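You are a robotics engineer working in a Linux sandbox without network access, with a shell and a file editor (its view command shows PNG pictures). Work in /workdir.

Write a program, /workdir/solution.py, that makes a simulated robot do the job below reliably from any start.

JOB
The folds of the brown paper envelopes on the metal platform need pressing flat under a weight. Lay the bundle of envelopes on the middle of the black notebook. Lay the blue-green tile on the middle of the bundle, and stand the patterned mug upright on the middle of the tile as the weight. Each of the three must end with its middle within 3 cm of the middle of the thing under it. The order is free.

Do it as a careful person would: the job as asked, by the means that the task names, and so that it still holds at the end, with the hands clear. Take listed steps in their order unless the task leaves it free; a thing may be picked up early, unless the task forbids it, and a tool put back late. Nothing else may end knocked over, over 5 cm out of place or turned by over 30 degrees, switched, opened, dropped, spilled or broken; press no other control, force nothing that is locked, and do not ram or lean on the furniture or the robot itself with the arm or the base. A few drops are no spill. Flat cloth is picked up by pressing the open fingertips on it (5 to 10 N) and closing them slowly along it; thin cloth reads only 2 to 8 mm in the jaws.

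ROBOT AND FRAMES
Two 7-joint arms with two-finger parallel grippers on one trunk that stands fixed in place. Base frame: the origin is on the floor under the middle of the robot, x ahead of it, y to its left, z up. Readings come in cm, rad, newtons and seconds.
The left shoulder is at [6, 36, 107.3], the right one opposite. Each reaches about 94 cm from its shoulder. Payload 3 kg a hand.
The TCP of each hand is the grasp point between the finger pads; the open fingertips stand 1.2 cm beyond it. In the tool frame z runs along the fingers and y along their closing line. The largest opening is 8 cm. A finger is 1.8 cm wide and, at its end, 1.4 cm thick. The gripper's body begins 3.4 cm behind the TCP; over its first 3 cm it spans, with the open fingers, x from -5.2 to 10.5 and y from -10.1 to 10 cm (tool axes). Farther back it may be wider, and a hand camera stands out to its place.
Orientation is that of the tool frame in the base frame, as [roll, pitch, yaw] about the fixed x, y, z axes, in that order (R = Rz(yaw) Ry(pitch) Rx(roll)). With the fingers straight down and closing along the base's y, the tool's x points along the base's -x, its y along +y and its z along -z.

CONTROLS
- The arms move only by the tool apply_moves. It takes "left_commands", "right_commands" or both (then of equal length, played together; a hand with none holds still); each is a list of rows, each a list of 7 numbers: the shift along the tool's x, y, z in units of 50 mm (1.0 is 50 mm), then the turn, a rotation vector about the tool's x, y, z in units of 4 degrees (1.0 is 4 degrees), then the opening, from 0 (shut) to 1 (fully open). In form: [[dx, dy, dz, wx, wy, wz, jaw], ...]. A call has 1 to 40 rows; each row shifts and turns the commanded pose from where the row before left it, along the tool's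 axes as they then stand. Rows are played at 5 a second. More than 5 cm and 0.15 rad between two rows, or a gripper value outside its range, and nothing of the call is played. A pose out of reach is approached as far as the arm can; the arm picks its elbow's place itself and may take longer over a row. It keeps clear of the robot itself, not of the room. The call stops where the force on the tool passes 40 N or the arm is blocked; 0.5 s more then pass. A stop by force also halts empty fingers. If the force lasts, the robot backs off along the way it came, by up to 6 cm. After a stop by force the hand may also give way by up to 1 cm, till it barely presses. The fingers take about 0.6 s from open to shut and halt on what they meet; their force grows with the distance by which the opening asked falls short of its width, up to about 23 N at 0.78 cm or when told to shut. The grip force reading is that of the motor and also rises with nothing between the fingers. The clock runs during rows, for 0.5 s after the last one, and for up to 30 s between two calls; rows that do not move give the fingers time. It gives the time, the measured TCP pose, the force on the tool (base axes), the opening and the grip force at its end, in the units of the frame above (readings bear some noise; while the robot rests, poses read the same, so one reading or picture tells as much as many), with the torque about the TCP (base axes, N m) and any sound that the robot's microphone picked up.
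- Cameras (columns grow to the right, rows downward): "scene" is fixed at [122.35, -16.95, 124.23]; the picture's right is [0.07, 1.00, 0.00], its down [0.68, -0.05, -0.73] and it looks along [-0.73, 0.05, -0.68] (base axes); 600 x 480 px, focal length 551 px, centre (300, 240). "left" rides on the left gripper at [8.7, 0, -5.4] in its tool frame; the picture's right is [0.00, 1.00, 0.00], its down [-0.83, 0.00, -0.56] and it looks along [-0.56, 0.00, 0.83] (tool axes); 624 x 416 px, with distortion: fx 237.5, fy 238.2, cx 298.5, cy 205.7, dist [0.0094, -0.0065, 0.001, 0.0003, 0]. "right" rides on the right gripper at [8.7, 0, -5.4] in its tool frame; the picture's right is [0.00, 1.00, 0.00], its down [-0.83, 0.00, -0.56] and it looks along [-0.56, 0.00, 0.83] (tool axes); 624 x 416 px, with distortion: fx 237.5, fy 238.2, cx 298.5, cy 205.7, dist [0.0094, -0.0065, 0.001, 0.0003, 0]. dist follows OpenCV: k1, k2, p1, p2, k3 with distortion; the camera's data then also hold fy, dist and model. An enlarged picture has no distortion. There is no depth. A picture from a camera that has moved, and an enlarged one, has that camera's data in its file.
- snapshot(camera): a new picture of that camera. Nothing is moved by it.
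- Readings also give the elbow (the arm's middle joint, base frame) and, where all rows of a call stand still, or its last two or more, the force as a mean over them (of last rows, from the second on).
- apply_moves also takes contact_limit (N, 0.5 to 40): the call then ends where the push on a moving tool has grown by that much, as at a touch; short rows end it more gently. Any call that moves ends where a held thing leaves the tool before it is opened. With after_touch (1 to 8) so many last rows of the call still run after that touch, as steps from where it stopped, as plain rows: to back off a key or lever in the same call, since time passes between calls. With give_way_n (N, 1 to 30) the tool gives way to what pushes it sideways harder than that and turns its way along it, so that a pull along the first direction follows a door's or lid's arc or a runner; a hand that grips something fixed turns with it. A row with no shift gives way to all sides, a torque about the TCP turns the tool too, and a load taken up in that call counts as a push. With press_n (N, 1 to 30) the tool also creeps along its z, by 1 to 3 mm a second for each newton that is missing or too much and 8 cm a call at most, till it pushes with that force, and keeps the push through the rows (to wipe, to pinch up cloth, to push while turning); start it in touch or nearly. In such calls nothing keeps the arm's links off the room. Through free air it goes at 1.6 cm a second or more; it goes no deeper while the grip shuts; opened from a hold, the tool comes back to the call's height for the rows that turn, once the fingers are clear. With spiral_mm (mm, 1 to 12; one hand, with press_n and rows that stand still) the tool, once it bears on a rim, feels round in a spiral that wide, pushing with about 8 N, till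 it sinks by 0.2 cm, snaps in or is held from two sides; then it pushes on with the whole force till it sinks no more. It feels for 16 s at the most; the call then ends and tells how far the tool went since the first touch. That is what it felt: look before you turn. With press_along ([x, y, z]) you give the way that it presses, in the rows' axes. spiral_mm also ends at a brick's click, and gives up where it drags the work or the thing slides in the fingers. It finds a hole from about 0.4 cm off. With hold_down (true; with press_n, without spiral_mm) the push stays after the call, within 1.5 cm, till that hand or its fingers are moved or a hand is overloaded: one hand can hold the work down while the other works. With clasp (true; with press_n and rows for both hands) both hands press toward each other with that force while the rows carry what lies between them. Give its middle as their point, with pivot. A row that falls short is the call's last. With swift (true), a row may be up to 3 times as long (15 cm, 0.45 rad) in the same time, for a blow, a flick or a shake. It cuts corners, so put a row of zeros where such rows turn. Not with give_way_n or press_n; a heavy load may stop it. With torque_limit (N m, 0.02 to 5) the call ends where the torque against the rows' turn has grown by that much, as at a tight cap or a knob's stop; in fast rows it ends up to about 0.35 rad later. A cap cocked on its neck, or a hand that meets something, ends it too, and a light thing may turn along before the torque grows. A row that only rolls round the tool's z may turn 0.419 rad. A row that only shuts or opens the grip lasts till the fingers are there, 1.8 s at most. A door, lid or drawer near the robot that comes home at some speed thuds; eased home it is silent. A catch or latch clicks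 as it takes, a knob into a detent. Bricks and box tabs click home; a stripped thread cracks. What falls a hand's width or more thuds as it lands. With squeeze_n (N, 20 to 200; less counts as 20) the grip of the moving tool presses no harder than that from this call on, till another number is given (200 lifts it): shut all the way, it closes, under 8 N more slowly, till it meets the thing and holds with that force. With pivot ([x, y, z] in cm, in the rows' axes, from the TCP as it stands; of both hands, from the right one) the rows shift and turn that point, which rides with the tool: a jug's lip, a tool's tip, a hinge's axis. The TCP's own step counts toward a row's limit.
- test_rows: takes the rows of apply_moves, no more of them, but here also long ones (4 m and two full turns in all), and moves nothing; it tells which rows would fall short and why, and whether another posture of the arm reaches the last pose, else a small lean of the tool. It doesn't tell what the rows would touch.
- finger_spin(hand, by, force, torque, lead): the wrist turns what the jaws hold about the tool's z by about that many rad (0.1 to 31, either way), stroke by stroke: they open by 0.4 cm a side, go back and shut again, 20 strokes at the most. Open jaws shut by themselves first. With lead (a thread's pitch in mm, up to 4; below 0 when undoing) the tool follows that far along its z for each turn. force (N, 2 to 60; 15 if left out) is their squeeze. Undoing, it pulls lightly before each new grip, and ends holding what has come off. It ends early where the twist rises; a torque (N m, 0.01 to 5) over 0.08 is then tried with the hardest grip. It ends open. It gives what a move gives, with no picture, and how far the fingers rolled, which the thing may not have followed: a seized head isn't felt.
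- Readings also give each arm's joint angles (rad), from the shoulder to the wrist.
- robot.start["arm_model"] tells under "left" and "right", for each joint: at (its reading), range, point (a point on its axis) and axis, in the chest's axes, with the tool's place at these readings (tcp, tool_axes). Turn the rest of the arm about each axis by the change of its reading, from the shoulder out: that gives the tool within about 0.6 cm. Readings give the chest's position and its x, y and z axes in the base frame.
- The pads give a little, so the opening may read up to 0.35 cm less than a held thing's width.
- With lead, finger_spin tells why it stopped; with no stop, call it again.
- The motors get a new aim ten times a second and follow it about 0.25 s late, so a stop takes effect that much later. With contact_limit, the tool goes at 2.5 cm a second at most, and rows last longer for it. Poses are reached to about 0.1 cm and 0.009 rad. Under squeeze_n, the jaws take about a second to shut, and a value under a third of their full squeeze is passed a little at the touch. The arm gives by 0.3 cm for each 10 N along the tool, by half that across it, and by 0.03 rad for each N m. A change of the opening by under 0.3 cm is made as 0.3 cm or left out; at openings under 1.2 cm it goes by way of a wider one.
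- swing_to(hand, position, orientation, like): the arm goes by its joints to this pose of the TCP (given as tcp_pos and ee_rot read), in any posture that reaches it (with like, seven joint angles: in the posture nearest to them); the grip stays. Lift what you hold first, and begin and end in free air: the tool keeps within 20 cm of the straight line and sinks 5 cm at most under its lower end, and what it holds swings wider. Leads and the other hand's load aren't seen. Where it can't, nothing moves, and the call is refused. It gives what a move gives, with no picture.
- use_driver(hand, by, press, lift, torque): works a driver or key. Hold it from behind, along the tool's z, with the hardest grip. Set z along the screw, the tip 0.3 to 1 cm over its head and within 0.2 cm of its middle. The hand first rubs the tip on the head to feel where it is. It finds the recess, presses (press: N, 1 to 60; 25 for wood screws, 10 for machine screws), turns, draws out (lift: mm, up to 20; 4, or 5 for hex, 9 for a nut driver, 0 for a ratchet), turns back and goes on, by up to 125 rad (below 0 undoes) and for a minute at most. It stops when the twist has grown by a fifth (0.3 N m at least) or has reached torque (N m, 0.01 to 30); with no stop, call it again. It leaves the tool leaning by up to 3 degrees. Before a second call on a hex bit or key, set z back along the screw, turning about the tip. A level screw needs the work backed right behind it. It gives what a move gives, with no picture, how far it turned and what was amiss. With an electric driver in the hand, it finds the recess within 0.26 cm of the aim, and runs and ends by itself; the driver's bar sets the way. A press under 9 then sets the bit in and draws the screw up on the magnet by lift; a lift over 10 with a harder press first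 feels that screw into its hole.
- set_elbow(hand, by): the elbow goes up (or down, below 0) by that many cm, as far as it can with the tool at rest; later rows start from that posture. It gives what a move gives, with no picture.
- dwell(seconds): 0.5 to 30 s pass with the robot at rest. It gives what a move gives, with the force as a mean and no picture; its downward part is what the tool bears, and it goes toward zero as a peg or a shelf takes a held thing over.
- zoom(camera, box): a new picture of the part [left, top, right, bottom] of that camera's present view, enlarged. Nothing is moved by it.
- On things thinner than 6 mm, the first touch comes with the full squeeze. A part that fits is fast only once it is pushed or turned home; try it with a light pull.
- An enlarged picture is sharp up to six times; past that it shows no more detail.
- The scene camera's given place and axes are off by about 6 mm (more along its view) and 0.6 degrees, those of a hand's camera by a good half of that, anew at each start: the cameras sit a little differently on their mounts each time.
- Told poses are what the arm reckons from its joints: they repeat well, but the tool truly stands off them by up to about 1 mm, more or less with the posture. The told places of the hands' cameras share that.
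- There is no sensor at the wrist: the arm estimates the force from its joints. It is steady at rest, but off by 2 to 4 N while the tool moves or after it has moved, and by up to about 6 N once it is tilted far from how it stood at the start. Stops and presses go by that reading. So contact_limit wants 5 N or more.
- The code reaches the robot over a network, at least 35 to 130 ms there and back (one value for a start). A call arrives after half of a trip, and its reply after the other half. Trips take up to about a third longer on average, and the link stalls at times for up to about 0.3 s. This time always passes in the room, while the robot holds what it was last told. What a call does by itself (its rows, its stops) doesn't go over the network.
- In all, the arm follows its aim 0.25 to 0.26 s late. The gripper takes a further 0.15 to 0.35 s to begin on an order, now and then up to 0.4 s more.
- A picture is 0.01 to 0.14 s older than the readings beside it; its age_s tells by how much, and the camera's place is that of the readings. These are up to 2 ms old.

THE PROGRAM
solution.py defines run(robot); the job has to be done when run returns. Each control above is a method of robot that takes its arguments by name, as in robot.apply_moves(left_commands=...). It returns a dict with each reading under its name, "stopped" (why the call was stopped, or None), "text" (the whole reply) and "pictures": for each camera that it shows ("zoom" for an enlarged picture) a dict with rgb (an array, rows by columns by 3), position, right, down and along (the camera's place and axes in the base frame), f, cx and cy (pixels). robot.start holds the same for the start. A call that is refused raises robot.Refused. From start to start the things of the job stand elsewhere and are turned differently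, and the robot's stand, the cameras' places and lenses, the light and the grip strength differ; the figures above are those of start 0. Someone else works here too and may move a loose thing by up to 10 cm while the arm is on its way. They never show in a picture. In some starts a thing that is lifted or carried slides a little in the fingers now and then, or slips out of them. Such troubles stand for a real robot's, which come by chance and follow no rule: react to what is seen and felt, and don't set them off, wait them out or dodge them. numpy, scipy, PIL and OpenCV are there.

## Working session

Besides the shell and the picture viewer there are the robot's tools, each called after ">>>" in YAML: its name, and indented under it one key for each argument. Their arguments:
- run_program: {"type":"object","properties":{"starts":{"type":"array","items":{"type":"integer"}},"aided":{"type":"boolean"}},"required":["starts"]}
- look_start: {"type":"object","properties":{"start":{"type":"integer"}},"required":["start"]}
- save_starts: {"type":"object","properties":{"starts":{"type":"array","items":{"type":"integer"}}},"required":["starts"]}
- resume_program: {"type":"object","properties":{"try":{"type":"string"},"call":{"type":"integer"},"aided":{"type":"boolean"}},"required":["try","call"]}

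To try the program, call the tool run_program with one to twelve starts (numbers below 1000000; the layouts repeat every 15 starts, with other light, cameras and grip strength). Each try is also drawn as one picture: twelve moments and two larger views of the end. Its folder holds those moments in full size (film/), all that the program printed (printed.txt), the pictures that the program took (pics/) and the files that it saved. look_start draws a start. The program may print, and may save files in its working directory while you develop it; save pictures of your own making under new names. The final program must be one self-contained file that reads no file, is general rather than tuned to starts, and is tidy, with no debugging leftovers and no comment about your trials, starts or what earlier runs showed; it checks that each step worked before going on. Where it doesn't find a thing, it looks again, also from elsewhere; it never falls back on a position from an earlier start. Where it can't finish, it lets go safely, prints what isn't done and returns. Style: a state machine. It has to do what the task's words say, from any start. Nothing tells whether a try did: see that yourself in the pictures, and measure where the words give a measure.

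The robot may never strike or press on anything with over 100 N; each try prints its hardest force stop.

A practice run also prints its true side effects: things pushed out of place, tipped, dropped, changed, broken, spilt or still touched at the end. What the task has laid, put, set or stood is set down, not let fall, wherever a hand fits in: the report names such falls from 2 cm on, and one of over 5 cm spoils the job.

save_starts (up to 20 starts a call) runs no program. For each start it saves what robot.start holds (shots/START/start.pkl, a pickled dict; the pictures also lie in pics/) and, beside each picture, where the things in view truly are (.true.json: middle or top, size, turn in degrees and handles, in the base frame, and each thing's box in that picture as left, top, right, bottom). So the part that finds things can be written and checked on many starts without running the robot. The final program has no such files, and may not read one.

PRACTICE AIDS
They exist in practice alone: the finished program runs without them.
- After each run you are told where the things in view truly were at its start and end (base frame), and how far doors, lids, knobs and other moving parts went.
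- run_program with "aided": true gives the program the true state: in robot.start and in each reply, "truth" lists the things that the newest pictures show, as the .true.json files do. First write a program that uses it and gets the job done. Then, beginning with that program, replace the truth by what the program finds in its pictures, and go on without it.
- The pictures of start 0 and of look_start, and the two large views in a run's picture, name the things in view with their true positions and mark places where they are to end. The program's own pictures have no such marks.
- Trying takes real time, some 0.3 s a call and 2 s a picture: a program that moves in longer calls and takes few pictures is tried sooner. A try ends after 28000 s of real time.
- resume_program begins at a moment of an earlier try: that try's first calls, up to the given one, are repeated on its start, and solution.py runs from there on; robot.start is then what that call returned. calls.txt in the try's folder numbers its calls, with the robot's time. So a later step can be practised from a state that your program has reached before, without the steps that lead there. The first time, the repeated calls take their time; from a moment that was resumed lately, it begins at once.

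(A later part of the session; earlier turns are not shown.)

```bash
cd /workdir && sed -n 1,500p solution.py
```

```text
"""Stack the envelope bundle, the tile and the mug on the notebook.

The bundle is wider than the jaws, so both hands carry it by two opposite
corners. The tile is gripped across its width and the mug by its rim. Every
step is chosen from what the cameras show, so a step that failed is redone.

Lengths are in cm and angles in rad. A pose is a 4 x 4 matrix in the base
frame. A thing's own frame lies in the middle of its underside, with x along
its length (for the mug: toward its handle).
"""
import contextlib
import itertools
from dataclasses import dataclass, field

import cv2
import numpy as np
from scipy import ndimage, optimize
from scipy.spatial.transform import Rotation

NOTEBOOK, BUNDLE, TILE, MUG, PLATFORM = "notebook", "bundle", "tile", "mug", "platform"
STACK = (NOTEBOOK, BUNDLE, TILE, MUG)
SIZE = {NOTEBOOK: (21.0, 15.5, 1.3), BUNDLE: (22.4, 11.4, 1.4), TILE: (15.0, 7.5, 0.8),
        MUG: (8.6, 8.6, 10.5), PLATFORM: (71.0, 30.0, 0.0)}
MUG_RADIUS, MUG_FOOT_RADIUS, HANDLE_REACH, HANDLE_WIDTH = 4.3, 3.3, 8.2, 1.4

HANDS = ("left", "right")
SIDE = {"left": 1, "right": -1}
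SHOULDER = {hand: np.array([6.0, 36.0 * SIDE[hand], 107.3]) for hand in HANDS}
ARM_SPAN, WRIST_BACK, WRIST_OFFSET = 71.9, 20.7, 8.8
JAW_MAX, TIP, FINGER_HALF_WIDTH = 8.0, 1.2, 0.9
UP = np.array([0.0, 0.0, 1.0])


# ---------------------------------------------------------------- geometry

def wrap(angle, period=2 * np.pi):
    return (angle + period / 2) % period - period / 2


def pose(position=(0, 0, 0), roll=0.0, pitch=0.0, yaw=0.0):
    matrix = np.eye(4)
    matrix[:3, :3] = Rotation.from_euler("xyz", [roll, pitch, yaw]).as_matrix()
    matrix[:3, 3] = position
    return matrix


def tool_down(position, heading, lean=0.0, roll=0.0):
    """Fingers down, the camera toward `heading`, the wrist leaning that way by `lean`."""
    return pose(position, np.pi + roll, lean, heading)


def shifted(matrix, shift):
    moved = matrix.copy()
    moved[:3, 3] += shift
    return moved


def angles_of(matrix):
    return Rotation.from_matrix(matrix[:3, :3]).as_euler("xyz")


def yaw_of(matrix):
    return np.arctan2(matrix[1, 0], matrix[0, 0])


def carry_points(matrix, points):
    return np.asarray(points, float) @ matrix[:3, :3].T + matrix[:3, 3]


def local_points(matrix, points):
    return (np.asarray(points, float) - matrix[:3, 3]) @ matrix[:3, :3]


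def turn_between(start, end):
    """The turn from one pose to another, as a rotation vector in the first one's axes."""
    return Rotation.from_matrix(start[:3, :3].T @ end[:3, :3]).as_rotvec()


def blend(start, end, share):
    matrix = shifted(start, share * (end[:3, 3] - start[:3, 3]))
    matrix[:3, :3] = start[:3, :3] @ Rotation.from_rotvec(share * turn_between(start, end)).as_matrix()
    return matrix


def apart(first, second):
    """Level distance between two poses."""
    return float(np.hypot(*(first[:2, 3] - second[:2, 3])))


def lattice(xs, ys, zs):
    return np.array(list(itertools.product(xs, ys, zs)), float)


def circle(radius, z, count=24):
    angles = np.arange(count) * 2 * np.pi / count
    return np.stack([radius * np.cos(angles), radius * np.sin(angles), np.full(count, z)], 1)


def corners(name, z=0.0, inset=0.0):
    """Corners of a flat thing in its own frame, counter-clockwise."""
    half = np.array(SIZE[name][:2]) / 2 - inset
    return np.array([[sx * half[0], sy * half[1], z] for sx, sy in ((1, 1), (-1, 1), (-1, -1), (1, -1))])


def footprint(name, inset=0.0):
    return circle(MUG_FOOT_RADIUS - inset, 0.0, 12) if name == MUG else corners(name, 0.0, inset)


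def top_of(name, place):
    """The height of a flat thing's highest corner."""
    return carry_points(place, corners(name, SIZE[name][2]))[:, 2].max()


def handle_points():
    return lattice(np.linspace(MUG_RADIUS, HANDLE_REACH, 4), (-HANDLE_WIDTH / 2, HANDLE_WIDTH / 2), (2.5, 9.5))


def body_points(name):
    """Points along the lower outline of a thing, in its own frame."""
    if name == MUG:
        return np.vstack([circle(MUG_FOOT_RADIUS + 0.3, 0.0), circle(MUG_RADIUS, 3.0), handle_points()])
    ends = corners(name)
    return np.vstack([np.linspace(a, b, 12, endpoint=False) for a, b in zip(ends, np.roll(ends, -1, 0))])


def box_distance(points, half_length, half_width):
    """Signed level distance from a rectangle round the origin."""
    dx, dy = np.abs(points[..., 0]) - half_length, np.abs(points[..., 1]) - half_width
    return np.hypot(np.maximum(dx, 0), np.maximum(dy, 0)) + np.minimum(np.maximum(dx, dy), 0)


def clearance(points, things):
    """Least level distance from the things, of those points that are low enough to meet them."""
    least = np.inf
    for name, place in things.items():
        length, width, height = SIZE[name]
        own = local_points(place, points)
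        own = own[own[:, 2] < (height + 1.0 if name == MUG else height - 0.05)]
        if not len(own):
            continue
        if name == MUG:
            handle = box_distance(own - [HANDLE_REACH / 2, 0, 0], HANDLE_REACH / 2, HANDLE_WIDTH)
            distance = np.minimum(np.hypot(own[:, 0], own[:, 1]) - MUG_RADIUS, handle) - 0.5
        else:
            distance = box_distance(own, length / 2, width / 2)
        least = min(least, float(distance.min()))
    return least


def overlap(name, place, under, under_place):
    """The level polygon in which one thing lies over another; empty if it does not, or only seems to graze it."""
    upper = carry_points(place, footprint(name, 1.2 if name == MUG else 0.5))[:, :2].astype(np.float32)
    lower = carry_points(under_place, footprint(under))[:, :2].astype(np.float32)
    area, polygon = cv2.intersectConvexConvex(upper, lower)
    return polygon.reshape(-1, 2).astype(float) if area > 0 else np.zeros((0, 2))


def at_rest(name, x, y, yaw, things, platform_z, weight_at=(0, 0)):
    """The pose in which a thing rests at (x, y, yaw) on the platform and the things below it.

    Shifting its weight off its middle gives the other ways in which it may rest if it is about to tip.
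    """
    level = pose((x, y, platform_z), yaw=yaw)
    props = [carry_points(level, footprint(name))]
    for under in STACK[:STACK.index(name)]:
        if under in things:
            spots = overlap(name, level, under, things[under])
            normal, top = things[under][:3, 2], carry_points(things[under], [0, 0, SIZE[under][2]])
            props.append(np.column_stack([spots, top[2] - (spots - top[:2]) @ normal[:2] / normal[2]]))
    props = local_points(level, np.vstack(props))
    if props[:, 2].max() < 0.1:
        return level
    planes = np.column_stack([np.ones(len(props)), props[:, :2]])
    lowest = optimize.linprog([1, *weight_at], A_ub=-planes, b_ub=-props[:, 2], bounds=(None, None))
    height, slope_x, slope_y = lowest.x
    return level @ pose((0, 0, height), roll=np.arctan(slope_y), pitch=-np.arctan(slope_x))


def finger_points(opening, side):
    """Points on one finger in the tool frame; it thickens toward the gripper's body."""
    return np.array([[x, side * (opening / 2 + share * (1.4 + 0.35 * (TIP - z))), z]
                     for x in (-FINGER_HALF_WIDTH, 0, FINGER_HALF_WIDTH)
                     for share in (0, 0.5, 1) for z in (TIP, 0.6, 0.0, -1.0, -2.2, -3.4)])


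GRIPPER_BODY = lattice(np.linspace(-3.2, 3.2, 5), np.linspace(-10.2, 10.2, 13), (-3.4, -7.0, -10.0))
GRIPPER_CAMERA = lattice(np.linspace(-5.3, 10.7, 10), (-2.2, 0, 2.2), (-3.4, -7.5))


def hand_points(opening):
    return np.vstack([finger_points(opening, 1), finger_points(opening, -1), GRIPPER_BODY, GRIPPER_CAMERA])


def easy_heading(hand, position):
    """The tool's heading at which the last wrist joint is in the middle of its range."""
    out = position - SHOULDER[hand]
    return np.arctan2(out[1], out[0]) + np.pi - SIDE[hand] * np.pi / 4


def reach_margin(hand, tool):
    """About how many cm a tool pose lies inside the arm's range."""
    to_shoulder = SHOULDER[hand] - (tool[:3, 3] - WRIST_BACK * tool[:3, 2])
    along = to_shoulder @ tool[:3, 2]
    across = np.linalg.norm(to_shoulder - along * tool[:3, 2])
    stretch = ARM_SPAN - np.hypot(across - WRIST_OFFSET, along)
    twist = np.radians(145) - abs(wrap(yaw_of(tool) - easy_heading(hand, tool[:3, 3])))
    crowding = np.hypot(*to_shoulder[:2]) - 22.0
    return min(stretch, 10 * twist, crowding)


# ---------------------------------------------------------------- seeing

MOVED = 1.8  # a thing that is seen farther than this from its last place has been moved
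NEAR_SLACK, FAR_SLACK = 2.5, 5.0  # how far a flat thing's colour can mislead from low down, and from afar
TIPPINGS = ((0, 0), (0, 1.2), (0, -1.2), (1.2, 0), (-1.2, 0))  # shifts of weight that tip a thing each way
# The mug's shape: its rim, and its handle as a row of rounded pieces that may point in any bearing.
RIM_RADIUS = 4.05
BEARINGS = np.radians(np.arange(0, 360, 5))
BALL = np.vstack([circle(np.cos(a), np.sin(a), 12) for a in np.radians([-90, -60, -30, 0, 30, 60, 90])])
HANDLE_LINE = np.array([[4.6, 0, 8.6], [6.6, 0, 8.6], [7.5, 0, 7.8], [7.65, 0, 6.0],
                        [7.55, 0, 3.8], [6.7, 0, 2.9], [4.6, 0, 2.1]])
HANDLE_PIECES = np.array([np.vstack([start + 0.52 * BALL, end + 0.52 * BALL])
                          for start, end in zip(HANDLE_LINE, HANDLE_LINE[1:])])
MUG_BODY = np.vstack([circle(MUG_RADIUS - 0.5, 0.0), circle(MUG_RADIUS, SIZE[MUG][2])])
MUG_WALL = np.array([circle(np.interp(z, (0, SIZE[MUG][2]), (MUG_FOOT_RADIUS + 0.2, MUG_RADIUS)), z, 180)
                     for z in np.arange(2.0, SIZE[MUG][2] + 0.6, 0.08)])
WRIST = lattice(np.linspace(-7, 7, 4), np.linspace(-7, 7, 4), (-10, -17, -24, -31))
PAD_BACK, PAD_END = -0.53, 1.03  # a finger pad's ends along the tool's z
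EDGE_SPREAD = 0.07  # by how much a finger's outline looks larger than it is
# The heights between which a flat thing shows its colour.
COLOURED = {NOTEBOOK: (0.8, 1.2), BUNDLE: (0.2, 1.2), TILE: (0.8, 0.8)}


class View:
    """A picture of a hand's camera, and where the points of the base frame lie in it."""

    def __init__(self, picture, offset=0.0):
        self.picture = picture
        self.position = picture["position"] + offset
        self.axes = np.array([picture["right"], picture["down"], picture["along"]])
        self.colour = np.log(blur(picture["rgb"].astype(np.float32), 0.7) + 4)
        self.free = np.ones(self.colour.shape[:2], np.float32)  # 0 where something is in the way
        self.likeness = {}

    def pixels(self, points):
        own = (points - self.position) @ self.axes.T
        x, y = np.moveaxis(own[..., :2] / np.maximum(own[..., 2:], 0.01), -1, 0)
        k1, k2, p1, p2, k3 = self.picture["dist"]
        square = np.minimum(x * x + y * y, 4.0)
        gain = 1 + square * (k1 + square * (k2 + square * k3))
        column = self.picture["f"] * (x * gain + 2 * p1 * x * y + p2 * (square + 2 * x * x))
        row = self.picture["fy"] * (y * gain + 2 * p2 * x * y + p1 * (square + 2 * y * y))
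        return np.stack([self.picture["cx"] + column, self.picture["cy"] + row], -1) - 0.5

    def sample(self, image, points):
        """The image's values at a 2-D array of points, and which of them are in plain sight."""
        pixels = self.pixels(points).clip(-9, 9999).astype(np.float32)
        return (cv2.remap(image, pixels, None, cv2.INTER_LINEAR, borderMode=cv2.BORDER_REPLICATE),
                cv2.remap(self.free, pixels, None, cv2.INTER_LINEAR) > 0.99)

    def distance(self, points):
        return np.linalg.norm(points - self.position, axis=-1)

    def steep(self, points):
        """Which points are seen from high enough to tell where on a level surface they lie."""
        return self.position[2] - points[..., 2] > 0.33 * self.distance(points)

    def hide(self, points, margin):
        """Leave out what lies behind the hull of these points, and a margin in pixels round it."""
        points = points[(points - self.position) @ self.axes[2] > 1.0]
        if len(points):
            hull = cv2.convexHull(self.pixels(points).round().astype(np.int32))
            cv2.fillConvexPoly(self.free, hull, 0)
            cv2.polylines(self.free, [hull], True, 0, 2 * margin)

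    def platform_colour(self, platform):
        colours, seen = self.sample(self.colour, plane(platform, *SIZE[PLATFORM][:2], 0.5))
        colours = colours[seen]
        return np.median(colours[colours[:, 1] >= np.percentile(colours[:, 1], 70)], 0)

    def rate_colours(self, reference):
        """Rate each pixel from -1 to 1 for each flat thing, by its colour beside that of the platform."""
        red, green, blue = np.moveaxis(self.colour - reference, -1, 0)
        greenness = (green - red - 0.2) / 0.2
        ratings = {TILE: greenness, BUNDLE: (red - blue + 0.2 * np.maximum(green, -0.4) - 0.14) / 0.13,
                   NOTEBOOK: np.minimum((blue - red - 0.22 * green - 0.24) / 0.14, -1.5 * greenness)}
        self.likeness = {name: rating.clip(-1, 1) for name, rating in ratings.items()}


def plane(frame, length, width, cell):
    """A grid of points round a frame's origin; its columns run along x and its rows along y."""
    xs, ys = (cell * np.arange(-int(side / 2 / cell), int(side / 2 / cell) + 1) for side in (length, width))
    return carry_points(frame, np.stack(np.broadcast_arrays(xs[None], ys[:, None], 0.0), -1))


def unit(vectors):
    return vectors / np.linalg.norm(vectors, axis=-1, keepdims=True)


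def along_line(line, spacing):
    """Points spread along a line of straight pieces, and the line's direction at each."""
    points, directions = [], []
    for start, end in zip(line, line[1:]):
        count = int(np.linalg.norm(end - start) / spacing) + 1
        points.append(start + np.outer((np.arange(count) + 0.5) / count, end - start))
        directions.append(np.tile(unit(end - start), (count, 1)))
    return np.vstack(points), np.vstack(directions)


def blur(image, sigma):
    return cv2.GaussianBlur(image, (0, 0), sigma)


def grain(image, floor):
    """Each pixel's edge as a complex number: twice the gradient's angle, and a strength that nears 1 over `floor`."""
    gradient = np.atleast_3d(cv2.Sobel(image, -1, 1, 0) + 1j * cv2.Sobel(image, -1, 0, 1)) / 8
    return (gradient ** 2).sum(-1) / ((np.abs(gradient) ** 2).sum(-1) + floor ** 2)


def correlate(image, kernel):
    return cv2.filter2D(image.astype(np.float32), -1, kernel.astype(np.float32), borderType=cv2.BORDER_CONSTANT)


def rectangle_kernel(name, turn, cell):
    length, width, _ = SIZE[name]
    points = plane(pose(yaw=-turn), *[np.hypot(length, width) + cell] * 2, cell)
    return np.clip(0.5 - box_distance(points, length / 2, width / 2) / cell, 0, 1) * cell ** 2


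def peak(scores, grid):
    index = np.unravel_index(scores.argmax(), scores.shape)
    return scores[index], grid[index]


def find_edges(view, image, points, directions, reach):
    """Where the image drops on the way out across an outline that runs counter-clockwise as it is seen.

    Returns the points that have a clear edge within reach, the ways out, the offsets along them and weights.
    """
    outward = unit(np.cross(directions, view.position - points))
    offsets = np.linspace(-1.25 * reach, 1.25 * reach, 61)
    profiles, seen = view.sample(image, points[:, None] + offsets[:, None] * outward[:, None])
    step = np.r_[np.ones(6), 0, -np.ones(6)] / 6
    drops = ndimage.correlate1d(profiles, step, mode="nearest") * ndimage.minimum_filter1d(seen, 13, mode="constant")
    # Of several drops, the outline's is the one with the most of the thing before it and the least after it.
    filled = np.cumsum(profiles * seen, 1) / 12
    best = (drops + np.where(drops > 0, filled - filled.max(1, keepdims=True), -np.inf)).argmax(1)
    clear = drops[np.arange(len(best)), best] > 0.6
    return points[clear], outward[clear], offsets[best[clear]], (20 / view.distance(points[clear])) ** 4


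def fit_edges(edges, middle, stiffness, tolerance):
    """The shift, and the turn about the upright through `middle`, that take an outline onto its edges."""
    points, outward, offsets, weights = (np.concatenate(part) for part in zip(*edges))
    rows = np.column_stack([outward, np.cross(points - middle, outward)[:, 2]])
    motion, trust = np.zeros(4), weights
    for _ in range(6):
        motion = np.linalg.solve(rows.T * trust @ rows + np.diag(stiffness), rows.T * trust @ offsets)
        trust = weights / (1 + ((rows @ motion - offsets) / tolerance) ** 2)
    return motion[:3], motion[3]


def mount_offset(tool, pictures, openings):
    """How far a hand's camera sits off its told place, in the tool's axes.

    What differs between two pictures with different openings are the fingers, whose places are known.
    """
    first, second = (View(picture) for picture in pictures)
    change = first.colour - second.colour
    fingers = np.minimum(np.linalg.norm(change - np.median(change, (0, 1)), axis=-1) / 0.3 - 1, 1).astype(np.float32)
    outlines = []
    for opening, side in itertools.product(openings, (1, -1)):
        front, inner = FINGER_HALF_WIDTH, opening / 2 - EDGE_SPREAD
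        line = np.array([[front, inner + 1.0, PAD_END], [front, inner, PAD_END], [-front, inner, PAD_END],
                         [-front, inner, PAD_BACK], [-front, inner + 0.6, PAD_BACK]]) * [1, side, 1]
        outlines.append(along_line(carry_points(tool, line[::side]), 0.1))
    points, directions = (np.vstack(part) for part in zip(*outlines))
    offset = np.zeros(3)
    for reach in (0.9, 0.5, 0.3, 0.2):
        edges = find_edges(View(pictures[0], offset), fingers, points, directions, reach)
        offset -= fit_edges([edges], tool[:3, 3], (1, 1, 1, 1e9), reach / 5)[0]
    return offset @ tool[:3, :3]


def level_of_best_match(views, frame):
    """The height at which the two cameras' pictures agree over the largest area."""
    greys = [blur(view.colour[..., 1], 1.3) for view in views]
    grid = plane(frame, 90, 110, 0.5)

    def area(z):
        images, seen = zip(*(view.sample(grey, grid + z * UP) for view, grey in zip(views, greys)))
        first, second = (image - blur(image, 4) for image in images)
        match = blur(2 * first * second, 3) / blur(first ** 2 + second ** 2 + 1e-3, 3)
        return np.sum(np.maximum(match - 0.5, 0) * seen[0] * seen[1])

    return max(np.arange(35.0, 80.0, 0.5), key=area)


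def search_platform(views):
    """The pose of the platform's top, known by the ribs along it, or None."""
    frame, cell = pose((55, 0, 0)), 0.25
    grid = plane(shifted(frame, level_of_best_match(views, frame) * UP), 110, 130, cell)
    ribs = []
    for view in views:
        colours, seen = view.sample(view.colour, grid)
        ribs.append(ndimage.gaussian_filter(grain(colours, 0.04) * seen, 3)[::4, ::4])
    best = (0.0, None, None)
    for yaw in np.radians(np.arange(-180, 0, 1.5)):
        across = np.max([(-rib * np.exp(-2j * yaw)).real for rib in ribs], 0)
        scores = correlate(np.maximum(across - 0.3, 0), rectangle_kernel(PLATFORM, yaw, 4 * cell))
        score, middle = peak(scores, grid[::4, ::4])
        if score > best[0]:
            best = (score, middle, yaw)
    return pose(best[1], yaw=best[2]) if best[0] > 100 else None


def wall_marks(view, place):
    """The level edges on the side of the mug that faces the camera, unrolled and scaled to a length of one."""
    wall, eye = MUG_WALL[..., :2], local_points(place, view.position)[:2]
    facing = np.sum(unit(wall) * unit(eye - wall), -1) > 0.45
    colours, seen = view.sample(view.colour, carry_points(place, MUG_WALL))
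    marks = np.tanh(np.gradient(blur(colours[..., 1], 1.5), axis=0) / 0.04) * seen * facing
    return marks / (np.linalg.norm(marks) + 1e-6)


def mug_sag(view, place, marks):
    """How far the mug hangs below this place, by the marks that it showed when it was gripped."""
    sags = np.arange(-0.3, 3.0, 0.1)
    matches = np.array([np.sum(wall_marks(view, shifted(place, -sag * UP)) * marks) for sag in sags])
    return sags[matches.argmax()] if matches.max() > 0.25 else 0.0


class Eyes:
    """Finds the platform and the things on it with the hands' cameras."""

    def __init__(self, arms):
        self.arms = arms
        self.mount = {hand: np.zeros(3) for hand in HANDS}
        self.platform = None
        self.references = []  # the platform's colour in each camera
        self.things = {}
        self.weight_at = dict.fromkeys(STACK, (0, 0))  # which way each thing was seen to tip
        self.votes = {}  # for each place from which the mug was seen, the scores of its handle's bearings

    def calibrate(self):
        openings, pictures = [], []
        for opening in (1.5, JAW_MAX):
            self.arms.set_jaws(HANDS, opening)
            self.arms.hold_still(HANDS, 2)
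            openings.append({hand: self.arms.width(hand) for hand in HANDS})
            pictures.append({hand: self.arms.picture(hand) for hand in HANDS})
        for hand in HANDS:
            self.mount[hand] = mount_offset(self.arms.tool(hand), [each[hand] for each in pictures],
                                            [each[hand] for each in openings])

    def view(self, hand):
        """A new picture of a hand's camera, with both hands left out."""
        view = View(self.arms.picture(hand), self.arms.tool(hand)[:3, :3] @ self.mount[hand])
        for other in HANDS:
            parts = [finger_points(self.arms.width(other), side) for side in (1, -1)] + [GRIPPER_BODY]
            for part in parts + ([GRIPPER_CAMERA, WRIST] if other != hand else []):
                view.hide(carry_points(self.arms.tool(other), part), 5)
        return view

    def views(self):
        return [self.view(hand) for hand in HANDS]

    def find_platform(self):
        views = self.views()
        self.platform = search_platform(views)
        if self.platform is not None:
            self.references = [view.platform_colour(self.platform) for view in views]
        return self.platform is not None

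    def look(self, closely=(), roughly=(), slack=0.0):
        """Measure some things closely and check that others have stayed. Returns the names of those seen.

        They are taken from the top one down, as each may hide the next. A flat thing counts as moved
        only if it is seen farther than `slack` from its last place.
        """
        views, seen = self.views(), set()
        for view, reference in zip(views, self.references):
            view.rate_colours(reference)
        for name in reversed(STACK):
            if name in (*closely, *roughly):
                close = name in closely
                place = self.find_mug(views, close) if name == MUG else self.find_flat(name, views, close, slack)
                if place is not None:
                    self.things[name] = place
                    seen.add(name)
            for view in views:
                for part in self.solids(name):
                    view.hide(part, 1)
        for name in STACK:
            if name in seen:
                place = self.things[name]
                self.things[name] = self.resting(name, place[:3, 3], yaw_of(place), self.weight_at[name])
        return seen

    def expect(self, name, place):
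```

```bash
cd /workdir && sed -n 500,1040p solution.py
```

```text
    def expect(self, name, place):
        """Take note that the hands have brought a thing to a place."""
        self.things[name] = place
        if name == MUG:
            self.votes = {"hand": 2.0 * np.exp(-(wrap(BEARINGS - yaw_of(place)) / 0.25) ** 2)}

    def forget(self, names):
        self.things = {name: place for name, place in self.things.items() if name not in names}

    def correct_level(self, rise):
        self.platform = shifted(self.platform, rise * UP)
        self.things = {name: shifted(place, rise * UP) for name, place in self.things.items()}
        self.votes = {}

    def handle_known(self):
        votes = sum(self.votes.values())
        rivals = np.abs(wrap(BEARINGS - BEARINGS[votes.argmax()])) > 0.5
        return votes.max() - votes[rivals].max() > 1.3

    def resting(self, name, position, yaw, weight_at=(0, 0)):
        return at_rest(name, *position[:2], yaw, self.things, self.platform[2, 3], weight_at)

    def lying_on(self, name):
        return [other for other in STACK[STACK.index(name) + 1:]
                if other in self.things and len(overlap(other, self.things[other], name, self.things[name]))]

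    def solids(self, name):
        if name not in self.things:
            return []
        if name == MUG:
            parts = [MUG_BODY, *HANDLE_PIECES]
        else:
            parts = [np.vstack([body_points(name), body_points(name) + SIZE[name][2] * UP])]
        return [carry_points(self.things[name], part) for part in parts]

    def search_grid(self, z, cell, margin):
        """A level grid over the platform and a margin round it, and each point's distance outside the platform."""
        length, width, _ = SIZE[PLATFORM]
        grid = plane(self.platform, length + 2 * margin, width + 2 * margin, cell)
        outside = box_distance(local_points(self.platform, grid), length / 2, width / 2)
        return grid + (z - self.platform[2, 3]) * UP, outside

    def find_flat(self, name, views, closely, slack):
        z = self.things[name][2, 3] if name in self.things else self.platform[2, 3]
        for _ in range(2):
            place = self.search_flat(name, views, z + SIZE[name][2], slack)
            if place is None or abs(place[2, 3] - z) < 0.5:
                break
            z = place[2, 3]
        if place is None or (place is self.things.get(name) and not closely):
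            return place
        fits, tilts = [], []
        for weight_at in TIPPINGS:
            start = self.resting(name, place[:3, 3], yaw_of(place), weight_at)
            if all(start[:3, 2] @ tilt < np.cos(0.05) for tilt in tilts):
                tilts.append(start[:3, 2])
                fits.append(self.fit_flat(name, start, views, weight_at))
        _, place, self.weight_at[name] = max(fits, key=lambda fit: fit[0])
        return place

    def fit_flat(self, name, place, views, weight_at):
        """Draw a flat thing's outline onto its edges. Returns how much of it fits, the pose and `weight_at`."""
        for reach in (1.2, 0.7, 0.4):
            edges = self.flat_edges(name, place, views, reach)
            shift, turn = fit_edges(edges, place[:3, 3], (0.05, 0.05, 1e9, 2), reach / 4)
            place = self.resting(name, place[:3, 3] + shift, yaw_of(place) + turn, weight_at)
        fit = sum(np.sum(np.sqrt(weights) / (1 + (offsets / 0.15) ** 2))
                  for _, _, offsets, weights in self.flat_edges(name, place, views, 0.5))
        return fit, place, weight_at

    def search_flat(self, name, views, z, slack, cell=0.4):
        """The place at which a flat thing covers the most of its colour, or None if too little of that shows."""
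        grid, outside = self.search_grid(z, cell, 9)
        evidence, seen = np.full(outside.shape, -1.0), np.zeros(outside.shape, bool)
        for view in views:
            likeness, shown = view.sample(view.likeness[name], grid)
            shown &= view.steep(grid)
            evidence, seen = np.where(shown, np.maximum(evidence, likeness), evidence), seen | shown
        evidence *= seen
        evidence = np.minimum(evidence, np.where(outside < 1, 1, 0.1))
        matches = [(*peak(correlate(evidence, rectangle_kernel(name, turn, cell)) * (outside < 0), grid), turn)
                   for turn in np.radians(np.arange(0, 180, 5))]
        _, middle, turn = max(matches, key=lambda match: match[0])
        length, width, _ = SIZE[name]

        def cover(place):
            """The share of the thing's area that each cell of the grid has, if the thing lies there."""
            inside = np.clip(0.5 - box_distance(local_points(place, grid), length / 2, width / 2) / cell, 0, 1)
            return inside * cell ** 2 / (length * width)

        best, before = pose(middle, yaw=yaw_of(self.platform) + turn), self.things.get(name)
        new = cover(best)
        clear = np.sum(evidence * new) > max(0.18 if slack else 0.1, 0.4 * np.sum(seen * new))
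        if before is not None:
            # A thing that was moved shows where it was not before, and no longer where it was.
            old = cover(before)
            gained, left = np.sum(evidence * np.maximum(new - old, 0)), np.sum(evidence * np.maximum(old - new, 0))
            if not clear or gained - max(left, 5 * left) < 0.05 or apart(best, before) < slack:
                shows = np.sum(evidence * old) > max(0.03, 0.2 * np.sum(seen * old))
                covered = np.sum(seen * old) < 0.25 and self.lying_on(name)
                return before if shows or covered else None
            best = best @ pose(yaw=np.pi * (best[:3, 0] @ before[:3, 0] < 0))
        return self.resting(name, middle, yaw_of(best)) if clear else None

    @staticmethod
    def flat_edges(name, place, views, reach):
        low, high = COLOURED[name]
        top = carry_points(place, corners(name, high, 0.1))
        points, directions = along_line(np.vstack([top, top[0]]), 0.4)
        edges = []
        for view in views:
            side_shows = np.sum(np.cross(directions, place[:3, 2]) * (view.position - points), 1) > 0
            outline = points - np.outer(side_shows, (high - low) * place[:3, 2])
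            found, outward, offsets, weights = find_edges(view, view.likeness[name], outline, directions, reach)
            edges.append((found, outward, offsets, weights * view.steep(found)))
        return edges

    def find_mug(self, views, closely):
        """The mug's pose from the nearest view that shows its rim, or None."""
        before, found = self.things.get(MUG), []
        for view in views:
            score, middle = self.search_mug(view, before)
            place, distance = self.resting(MUG, middle, 0.0), view.distance(middle)
            stayed = before is not None and apart(before, place) < max(MOVED, 0.05 * distance)
            if score > (0.45 if stayed else 0.6) and distance < 55:
                found.append((distance, view, place, stayed))
        if not found:
            return None
        _, _, nearest, stayed = min(found, key=lambda match: match[0])
        if stayed and not closely:
            return before
        if not stayed:
            self.votes = {}
        for _, view, place, _ in found:
            if apart(place, nearest) < MOVED:
                self.votes[tuple((view.position / 8).round())] = self.handle_scores(view, place)
        return nearest @ pose(yaw=BEARINGS[sum(self.votes.values()).argmax()])

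    def search_mug(self, view, before):
        """The score and the middle of the best rim in a view. The mug's last height is tried first."""
        if before is not None:
            score, middle = self.search_rim(view, before[2, 3])
            if score > 0.6 and apart(before, pose(middle)) < MOVED:
                return score, middle
        _, middle = max((self.search_rim(view, self.platform[2, 3] + rise) for rise in (0, 1.2, 2.4, 3.5)),
                        key=lambda match: match[0])
        return self.search_rim(view, self.resting(MUG, middle, 0.0)[2, 3])

    @staticmethod
    def edges_without_ribs(view, grid, cell):
        """The edges on a grid whose rows run along the platform, less those that run on along a row."""
        colours, seen = view.sample(view.colour, grid)
        edges, seen = grain(colours, 0.025), ndimage.binary_erosion(seen)
        ribs = ndimage.median_filter(np.minimum(edges.real, 0), (1, int(12 / cell)))
        return (edges - ribs) * seen, seen

    def search_rim(self, view, foot_z, cell=0.2):
        """How well a ring of edges fits the rim of a mug that stands at this height, and where."""
        grid, outside = self.search_grid(foot_z + SIZE[MUG][2], cell, 5)
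        colours, seen = view.sample(view.colour, grid)
        edges = grain(colours, 0.025) * ndimage.binary_erosion(seen)
        spots = plane(np.eye(4), 2 * MUG_RADIUS + 1, 2 * MUG_RADIUS + 1, cell)
        ring = np.clip(2 - np.abs(np.hypot(spots[..., 0], spots[..., 1]) - RIM_RADIUS) / cell, 0, 1)
        angle = 2 * np.arctan2(spots[..., 1], spots[..., 0])
        scores = correlate(edges.real, ring * np.cos(angle)) + correlate(edges.imag, ring * np.sin(angle))
        return peak(scores / ring.sum() * (outside < 0), grid)

    def handle_scores(self, view, place, cell=0.15):
        """For each bearing, how well the edges in the picture follow the outline of a handle that points that way."""
        frame = pose(carry_points(place, (0, 0, HANDLE_LINE[0, 2])), yaw=yaw_of(self.platform))
        grid, eye = plane(frame, 30, 30, cell), local_points(frame, view.position)
        edges, seen = self.edges_without_ribs(view, grid, cell)

        def silhouette(parts):
            mask = np.zeros(seen.shape, np.float32)
            for part in parts:
                own = local_points(frame, part)
                cells = (eye + (own - eye) * eye[2] / (eye[2] - own[:, 2:]))[:, :2] / cell + len(mask) // 2
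                cv2.fillConvexPoly(mask, cv2.convexHull(cells.round().astype(np.int32)), 1)
            return mask

        seen &= ndimage.maximum_filter(silhouette([carry_points(place, MUG_BODY)]), 5) == 0
        scores = []
        for bearing in BEARINGS:
            mask = silhouette(carry_points(place @ pose(yaw=bearing), HANDLE_PIECES))
            outline = grain(blur(mask, 0.7), 0.3) * seen
            length = np.abs(outline).sum() * cell
            scores.append(((edges * outline.conj()).real.sum() * cell - 0.1 * length) / np.sqrt(length + 4))
        return np.array(scores)


# ---------------------------------------------------------------- arms

ROW_SHIFT, ROW_TURN, MAX_ROWS = 5.0, np.radians(4), 40
FAST, CAREFUL, CREEP = 3.0, 0.5, 0.15  # cm a row
TOUCH_FORCE = 7.0
POSTURE = [0.0, 0.3, 0.0, 2.3, 0.0, 0.6, 0.0]  # elbow up, upper arm and forearm untwisted
MOST_TWIST = {2: 1.2, 4: 1.8}  # of these two joints


class Arms:
    """Moves the hands to poses and keeps the newest readings."""

    def __init__(self, robot):
        self.robot = robot
        self.readings = robot.start
        self.opening = {hand: min(self.width(hand), JAW_MAX) for hand in HANDS}

    def tool(self, hand):
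        return pose(self.readings[hand + "_tcp_pos"], *self.readings[hand + "_ee_rot"])

    def width(self, hand):
        return self.readings[hand + "_gripper_width"]

    def force(self, hand):
        return np.array(self.readings[hand + "_ft_force"])

    def lost_touch(self):
        """Whether the last call ended because what was held seemed to leave a hand."""
        return "left the tool" in (self.readings["stopped"] or "")

    def picture(self, camera):
        return self.robot.snapshot(camera=camera)["pictures"][camera]

    def follow(self, paths, **options):
        """Play each hand's list of poses, from the first on. True if nothing stopped it."""
        rows = {hand: [[*(local_points(a, b[:3, 3]) / ROW_SHIFT).tolist(),
                        *(turn_between(a, b) / ROW_TURN).tolist(), self.opening[hand] / JAW_MAX]
                       for a, b in zip(path, path[1:])] for hand, path in paths.items()}
        for first in range(0, max(map(len, rows.values())), MAX_ROWS):
            commands = {hand + "_commands": rows[hand][first:first + MAX_ROWS] for hand in rows}
            self.readings = self.robot.apply_moves(**commands, **options)
            if self.readings["stopped"]:
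                return False
        return True

    def go(self, targets, step=FAST, **options):
        """Move hands straight to poses, turning the way their wrists allow. True if they got there."""
        def coordinates(hand, tool):
            roll, pitch, yaw = angles_of(tool)
            easy = easy_heading(hand, tool[:3, 3])
            return np.array([*tool[:3, 3], roll % (2 * np.pi), pitch, easy + wrap(yaw - easy)])

        ends = {hand: (coordinates(hand, self.tool(hand)), coordinates(hand, target))
                for hand, target in targets.items()}
        count = max(int(max(np.linalg.norm((b - a)[:3]) / step, np.abs(b - a)[3:].sum() / 0.13)) + 1
                    for a, b in ends.values())
        paths = {hand: [pose(c[:3], *c[3:]) for c in np.linspace(a, b, count + 1)]
                 for hand, (a, b) in ends.items()}
        return self.follow(paths, **options) and self.shortfall(targets) < 0.7

    def travel(self, targets):
        """Go to poses high in free air. An arm that has twisted itself up swings back into its usual posture."""
        arrived = self.go(targets)
        twisted = [hand for hand in targets if any(abs(self.readings[hand + "_joint angles"][joint]) > most
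                                                   for joint, most in MOST_TWIST.items())]
        if not twisted or self.readings["stopped"]:
            return arrived
        for hand in twisted:
            target = targets[hand]
            self.shift([hand], (target[2, 3] - self.tool(hand)[2, 3]) * UP)
            with contextlib.suppress(self.robot.Refused):
                self.readings = self.robot.swing_to(hand=hand, position=target[:3, 3].tolist(),
                                                    orientation=angles_of(target).tolist(), like=POSTURE)
        return self.go(targets)

    def shortfall(self, targets):
        return max(np.linalg.norm(self.tool(hand)[:3, 3] - target[:3, 3])
                   + 5 * max(np.linalg.norm(turn_between(self.tool(hand), target)) - 0.03, 0)
                   for hand, target in targets.items())

    def shift(self, hands, shift, step=FAST, **options):
        return self.go({hand: shifted(self.tool(hand), shift) for hand in hands}, step, **options)

    def hold_still(self, hands, rows, **options):
        return self.follow({hand: [self.tool(hand)] * (rows + 1) for hand in hands}, **options)

    def set_jaws(self, hands, opening):
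        self.opening.update({hand: opening for hand in hands})
        self.hold_still(hands, 5)

    def lower(self, targets, beyond=0.0):
        """Creep down to the targets, and at most `beyond` them, until a touch.

        A touch well above them counts only if it repeats. Returns the hands' height over the targets.
        """
        def height():
            return min(self.tool(hand)[2, 3] - target[2, 3] for hand, target in targets.items())

        for _ in range(3):
            before = height()
            self.go({hand: shifted(target, -beyond * UP) for hand, target in targets.items()},
                    CREEP, contact_limit=TOUCH_FORCE)
            if not self.readings["stopped"] or height() < 0.35 or height() > before - 0.15:
                break
        return height()

    def pivot(self):
        """The point between the hands, as apply_moves takes it."""
        return (local_points(self.tool("right"), self.tool("left")[:3, 3]) / 2).tolist()

    def squeeze(self):
        """The force with which the hands press toward each other."""
        line = self.tool("left")[:3, 3] - self.tool("right")[:3, 3]
        return (self.force("left") - self.force("right")) @ line / np.linalg.norm(line) / 2

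    def span(self):
        return np.linalg.norm(self.tool("left")[:3, 3] - self.tool("right")[:3, 3])

    def move_load(self, hands, start, end, step, **options):
        """Take what the hands hold from one of its poses to another. True if nothing stopped it."""
        count = int(max(np.linalg.norm(end[:3, 3] - start[:3, 3]) / step,
                        np.linalg.norm(turn_between(start, end)) / (0.06 * step))) + 1
        middle = np.mean([self.tool(hand)[:3, 3] for hand in hands], 0)
        paths = {}
        for hand in hands:
            tool = self.tool(hand)
            grip = np.linalg.inv(start) @ shifted(tool, middle - tool[:3, 3])
            paths[hand] = [blend(start, end, share) @ grip for share in np.linspace(0, 1, count + 1)]
        if len(hands) == 2:
            options["pivot"] = self.pivot()
        return self.follow(paths, **options)


# ---------------------------------------------------------------- planning

CORNER_OPENING, CORNER_GAP, CORNER_HEIGHT = 3.0, 0.7, 0.25
MUG_OPENING, MUG_GRIP_DEPTH, MUG_LEAN = 3.2, 2.9, np.radians(6.5)
TIP_CLEARANCE, CARRY_CLEARANCE = 0.12, 1.4
RAMP_MARGIN = 1.0  # how far before a flat thing's edge the mug has risen to its full clearance
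LEAST_ROOM, LEAST_REACH = 0.25, 1.5


@dataclass(eq=False)
class Grip:
    """How a thing is held: tool poses in the thing's frame, when holding and when open round it."""
    holding: dict
    around: dict
    opening: float
    cost: float

    def span(self):
        return np.linalg.norm((self.holding["left"] - self.holding["right"])[:3, 3])


@dataclass
class Plan:
    """One thing to be carried to a goal, no higher than `carry_z`, or slid there if that is 0."""
    name: str
    grip: Grip
    start: np.ndarray
    goal: np.ndarray
    carry_z: float = 0.0
    score: float = 0.0
    hands: tuple = field(init=False)

    def __post_init__(self):
        self.hands = tuple(self.grip.holding)

    def raised(self, place):
        return pose((*place[:2, 3], self.carry_z), yaw=yaw_of(place))


def tips_at(point, heading, lean, tool_x=0.0):
    """Tool pose with the fingertips' line at `tool_x` over a point and their lowest edge at its height."""
    tool = tool_down((0, 0, 0), heading, lean)
    tool[:3, 3] = point - tool[:3, :3] @ [tool_x, 0, TIP]
    tool[2, 3] = point[2] + TIP * np.cos(lean) + FINGER_HALF_WIDTH * abs(np.sin(lean))
    return tool


def bundle_grips():
    """Each hand straddles one of two opposite corners, so that the pads bear on the sides."""
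    for corner, rise, lean in itertools.product(corners(BUNDLE, CORNER_HEIGHT), (0, 0.25), np.radians([8, 16])):
        holding, around = {}, {}
        for hand in HANDS:
            apex = corner * [SIDE[hand], SIDE[hand], 1] + rise * UP
            outward = np.sign(apex) * [1, 1, 0] / np.sqrt(2)
            heading = np.arctan2(outward[1], outward[0])
            holding[hand] = tips_at(apex - outward * CORNER_OPENING / 2, heading, lean, -FINGER_HALF_WIDTH)
            around[hand] = shifted(holding[hand], outward * CORNER_GAP * np.sqrt(2))
        yield Grip(holding, around, CORNER_OPENING, 15 * rise + 2 * lean)


def tile_grips():
    """Across the width; a shallow grip serves where the tile leans on something."""
    for hand, offset, rise, heading, lean in itertools.product(
            HANDS, (0, -2, 2, -3.5, 3.5), (0, 0.25), (0, np.pi), np.radians([0, 10, 20, -10])):
        tool = {hand: tips_at(np.array([offset, 0, TIP_CLEARANCE + rise]), heading, lean)}
        yield Grip(tool, tool, JAW_MAX, 0.4 * abs(offset) + 15 * rise + 2 * abs(lean) + 0.5 * (lean < 0))


def mug_grips():
    """One finger inside the rim and one outside; the lean makes the mug hang upright."""
    for hand, bearing, way in itertools.product(HANDS, np.radians(np.arange(70, 291, 22)), (1, -1)):
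        wall = pose(yaw=bearing) @ pose((MUG_RADIUS - 0.3, 0, SIZE[MUG][2]), pitch=MUG_LEAN)
        tool = {hand: wall @ tool_down((0, 0, -MUG_GRIP_DEPTH), way * np.pi / 2)}
        yield Grip(tool, tool, MUG_OPENING, 0.3 * abs(bearing - np.pi))


def sliding_grips(name, place):
    """Upright fingertips on top of a flat thing, round its middle or near one of its edges."""
    length, width, height = SIZE[name]
    spots = [(0, 0)] + [(x * (length / 2 - 3.0), y * (width / 2 - 1.3)) for x in (-1, 0, 1) for y in (-1, 1)]
    for hand, spot, quarter, lean in itertools.product(HANDS, spots, range(4), np.radians([0, 15])):
        middle = spot == (0, 0)
        if place[2, 2] > 0.999 if middle else quarter % 2:
            tool = tips_at(carry_points(place, (*spot, height)), yaw_of(place) + quarter * np.pi / 2, lean)
            tools = {hand: np.linalg.inv(place) @ tool}
            yield Grip(tools, tools, width / 2 if middle else 1.5, 2 * lean + 2 * (not middle) + 0.1 * abs(spot[0]))


GRIPS = {BUNDLE: list(bundle_grips()), TILE: list(tile_grips()), MUG: list(mug_grips())}


def low_pass(place, things, platform_z):
    """The pose in which the mug passes over a place: just clear of what is there, so that it cannot fall far."""
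    level = pose((*place[:2, 3], platform_z), yaw=yaw_of(place))
    points, rise = carry_points(level, body_points(MUG)), 0.0
    for name in STACK[:-1]:
        distance = box_distance(local_points(things[name], points), *np.array(SIZE[name][:2]) / 2)
        rise = max(rise, np.max(top_of(name, things[name]) - points[:, 2] - np.maximum(distance - RAMP_MARGIN, 0)))
    return shifted(level, (rise + CARRY_CLEARANCE) * UP)


def room_for_fingers(tool, things):
    """How far a shut hand is from the things, whichever way the mug's handle points."""
    points = carry_points(tool, hand_points(0.0))
    return min(clearance(points, things), np.hypot(*(points - things[MUG][:3, 3])[:, :2].T).min() - HANDLE_REACH)


def bare_spot(platform, things):
    """A hand, and a pose in which its shut fingers touch the platform well clear of the things."""
    options = []
    for hand, spot in itertools.product(HANDS, lattice(np.arange(-27, 28, 3), (-8, -4, 0, 4, 8), [0])):
        point = carry_points(platform, spot)
        tool = tips_at(point, easy_heading(hand, point), 0.0)
        score = min(room_for_fingers(tool, things), 6.0) + min(reach_margin(hand, tool), 8.0)
        options.append((score + 0.02 * SIDE[hand] * point[1], hand, tool))
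    return max(options, key=lambda option: option[0])[1:]


class Planner:
    """Chooses grips and goals that the arms reach and that keep clear of the other things."""

    def __init__(self, platform, things, name):
        self.platform, self.name, self.place = platform, name, things[name]
        self.others = {other: place for other, place in things.items() if other != name}
        self.body = body_points(name)

    def resting(self, x, y, yaw):
        return at_rest(self.name, x, y, yaw, self.others, self.platform[2, 3])

    def ease(self, grip, places):
        """How well the hands fit round the thing at these places; -inf if they do not."""
        points = hand_points(grip.opening)
        room = reach = np.inf
        for place in places:
            tools = {hand: place @ tool for hand, tool in grip.around.items()}
            if len(tools) == 2 and tools["left"][1, 3] - tools["right"][1, 3] < 9:
                return -np.inf
            for hand, tool in tools.items():
                reach = min(reach, reach_margin(hand, tool))
                spots = carry_points(tool, points)
                if spots[:, 2].min() < self.platform[2, 3] - 0.05:
                    return -np.inf
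                room = min(room, clearance(spots, self.others))
            if room < LEAST_ROOM or reach < LEAST_REACH:
                return -np.inf
        return 1.5 * min(room, 2.0) + 0.5 * min(reach, 5.0) + 0.03 * min(reach, 20.0) - grip.cost

    def best_ease(self, place):
        return max(self.ease(grip, [place]) for grip in GRIPS[self.name])

    def goals_on(self, base):
        """Poses on the middle of the thing below, each with the cost of lying that way."""
        x, y = base[:2, 3]
        for turn in np.radians(np.arange(-180, 180, 10)):
            yaw = yaw_of(base) + turn
            if self.name == MUG:
                # Both the cup's axis and the middle of cup and handle end near the tile's middle.
                yield self.resting(x - 0.8 * np.cos(yaw), y - 0.8 * np.sin(yaw), yaw), 0.3 * abs(np.sin(turn))
            else:
                yield self.resting(x, y, yaw), (1.5 * abs(np.sin(turn)) if self.name == TILE else 0.0)

    def goals_aside(self):
        """Free poses on the bare platform, the roomiest first."""
        spots = []
        for spot, turn in itertools.product(lattice(np.arange(-28, 29, 4), (-6, -3, 0, 3, 6), [0]), (0, 0.6, -0.6)):
            goal = pose(carry_points(self.platform, spot), yaw=yaw_of(self.place) + turn)
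            room = clearance(carry_points(goal, [*self.body, (0, 0, 0)]), self.others)
            if room > 1.0:
                spots.append((goal, 0.03 * apart(goal, self.place) - 0.4 * min(room, 12.0)))
        return sorted(spots, key=lambda spot: spot[1])[:25]

    def carry(self, goals, grips=None):
        """The best way to carry the thing to one of the goals, or None."""
        grips = [grip for grip in grips or GRIPS[self.name] if self.ease(grip, [self.place]) > -np.inf]
        flats = [top_of(other, place) for other, place in self.others.items() if other != MUG]
        carry_z = max(self.place[2, 3], *flats) + CARRY_CLEARANCE
        best = None
        for goal, cost in goals:
            turn = abs(wrap(yaw_of(goal) - yaw_of(self.place)))
            if turn > np.radians(100):
                continue
            ends = [pose((*place[:2, 3], carry_z), yaw=yaw_of(place)) for place in (self.place, goal)]
            way = [blend(*ends, share) for share in np.linspace(0, 1, 7)]
            room = min(clearance(carry_points(place, self.body), self.others) for place in way[1:])
            if room < LEAST_ROOM:
                continue
            for grip in grips:
                score = self.ease(grip, [goal, self.place, *way[1:]]) + min(room, 2.0) - cost - 0.4 * turn
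                if score > (best.score if best else -np.inf):
                    best = Plan(self.name, grip, self.place, goal, carry_z, score)
        return best

    def room_on_platform(self, points):
        """Least level distance of points from the other things, however high the points are."""
        return clearance(points * [1, 1, 0] + self.platform[2, 3] * UP, self.others)

    def slide(self):
        """The best short slide along the platform after which the thing can be gripped, or None.

        The fingers press only over the bare platform, or they would drag along what lies under the thing.
        """
        def room_at(place):
            return self.room_on_platform(carry_points(place, self.body))

        pressings = []
        for grip in sliding_grips(self.name, self.place):
            tool, = grip.around.values()
            tips = carry_points(self.place @ tool, [(0, side * grip.opening / 2, TIP) for side in (1, -1)])
            if self.room_on_platform(tips) > 1.5 and self.ease(grip, [self.place]) > -np.inf:
                pressings.append((grip, tips[:, 2].mean() - self.platform[2, 3]))
        options = []
        for length, direction, turn in itertools.product((2, 3.5, 5, 7, 10, 14), np.radians(np.arange(0, 360, 30)),
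                                                         np.radians([0, 15, -15])):
            step = length * np.array([np.cos(direction), np.sin(direction), 0])
            goal = shifted(self.place, step) @ pose(yaw=turn)
            spot = local_points(self.platform, goal[:3, 3])
            if box_distance(spot, *np.array(SIZE[PLATFORM][:2]) / 2) > -6.0 or room_at(goal) < 0.5:
```

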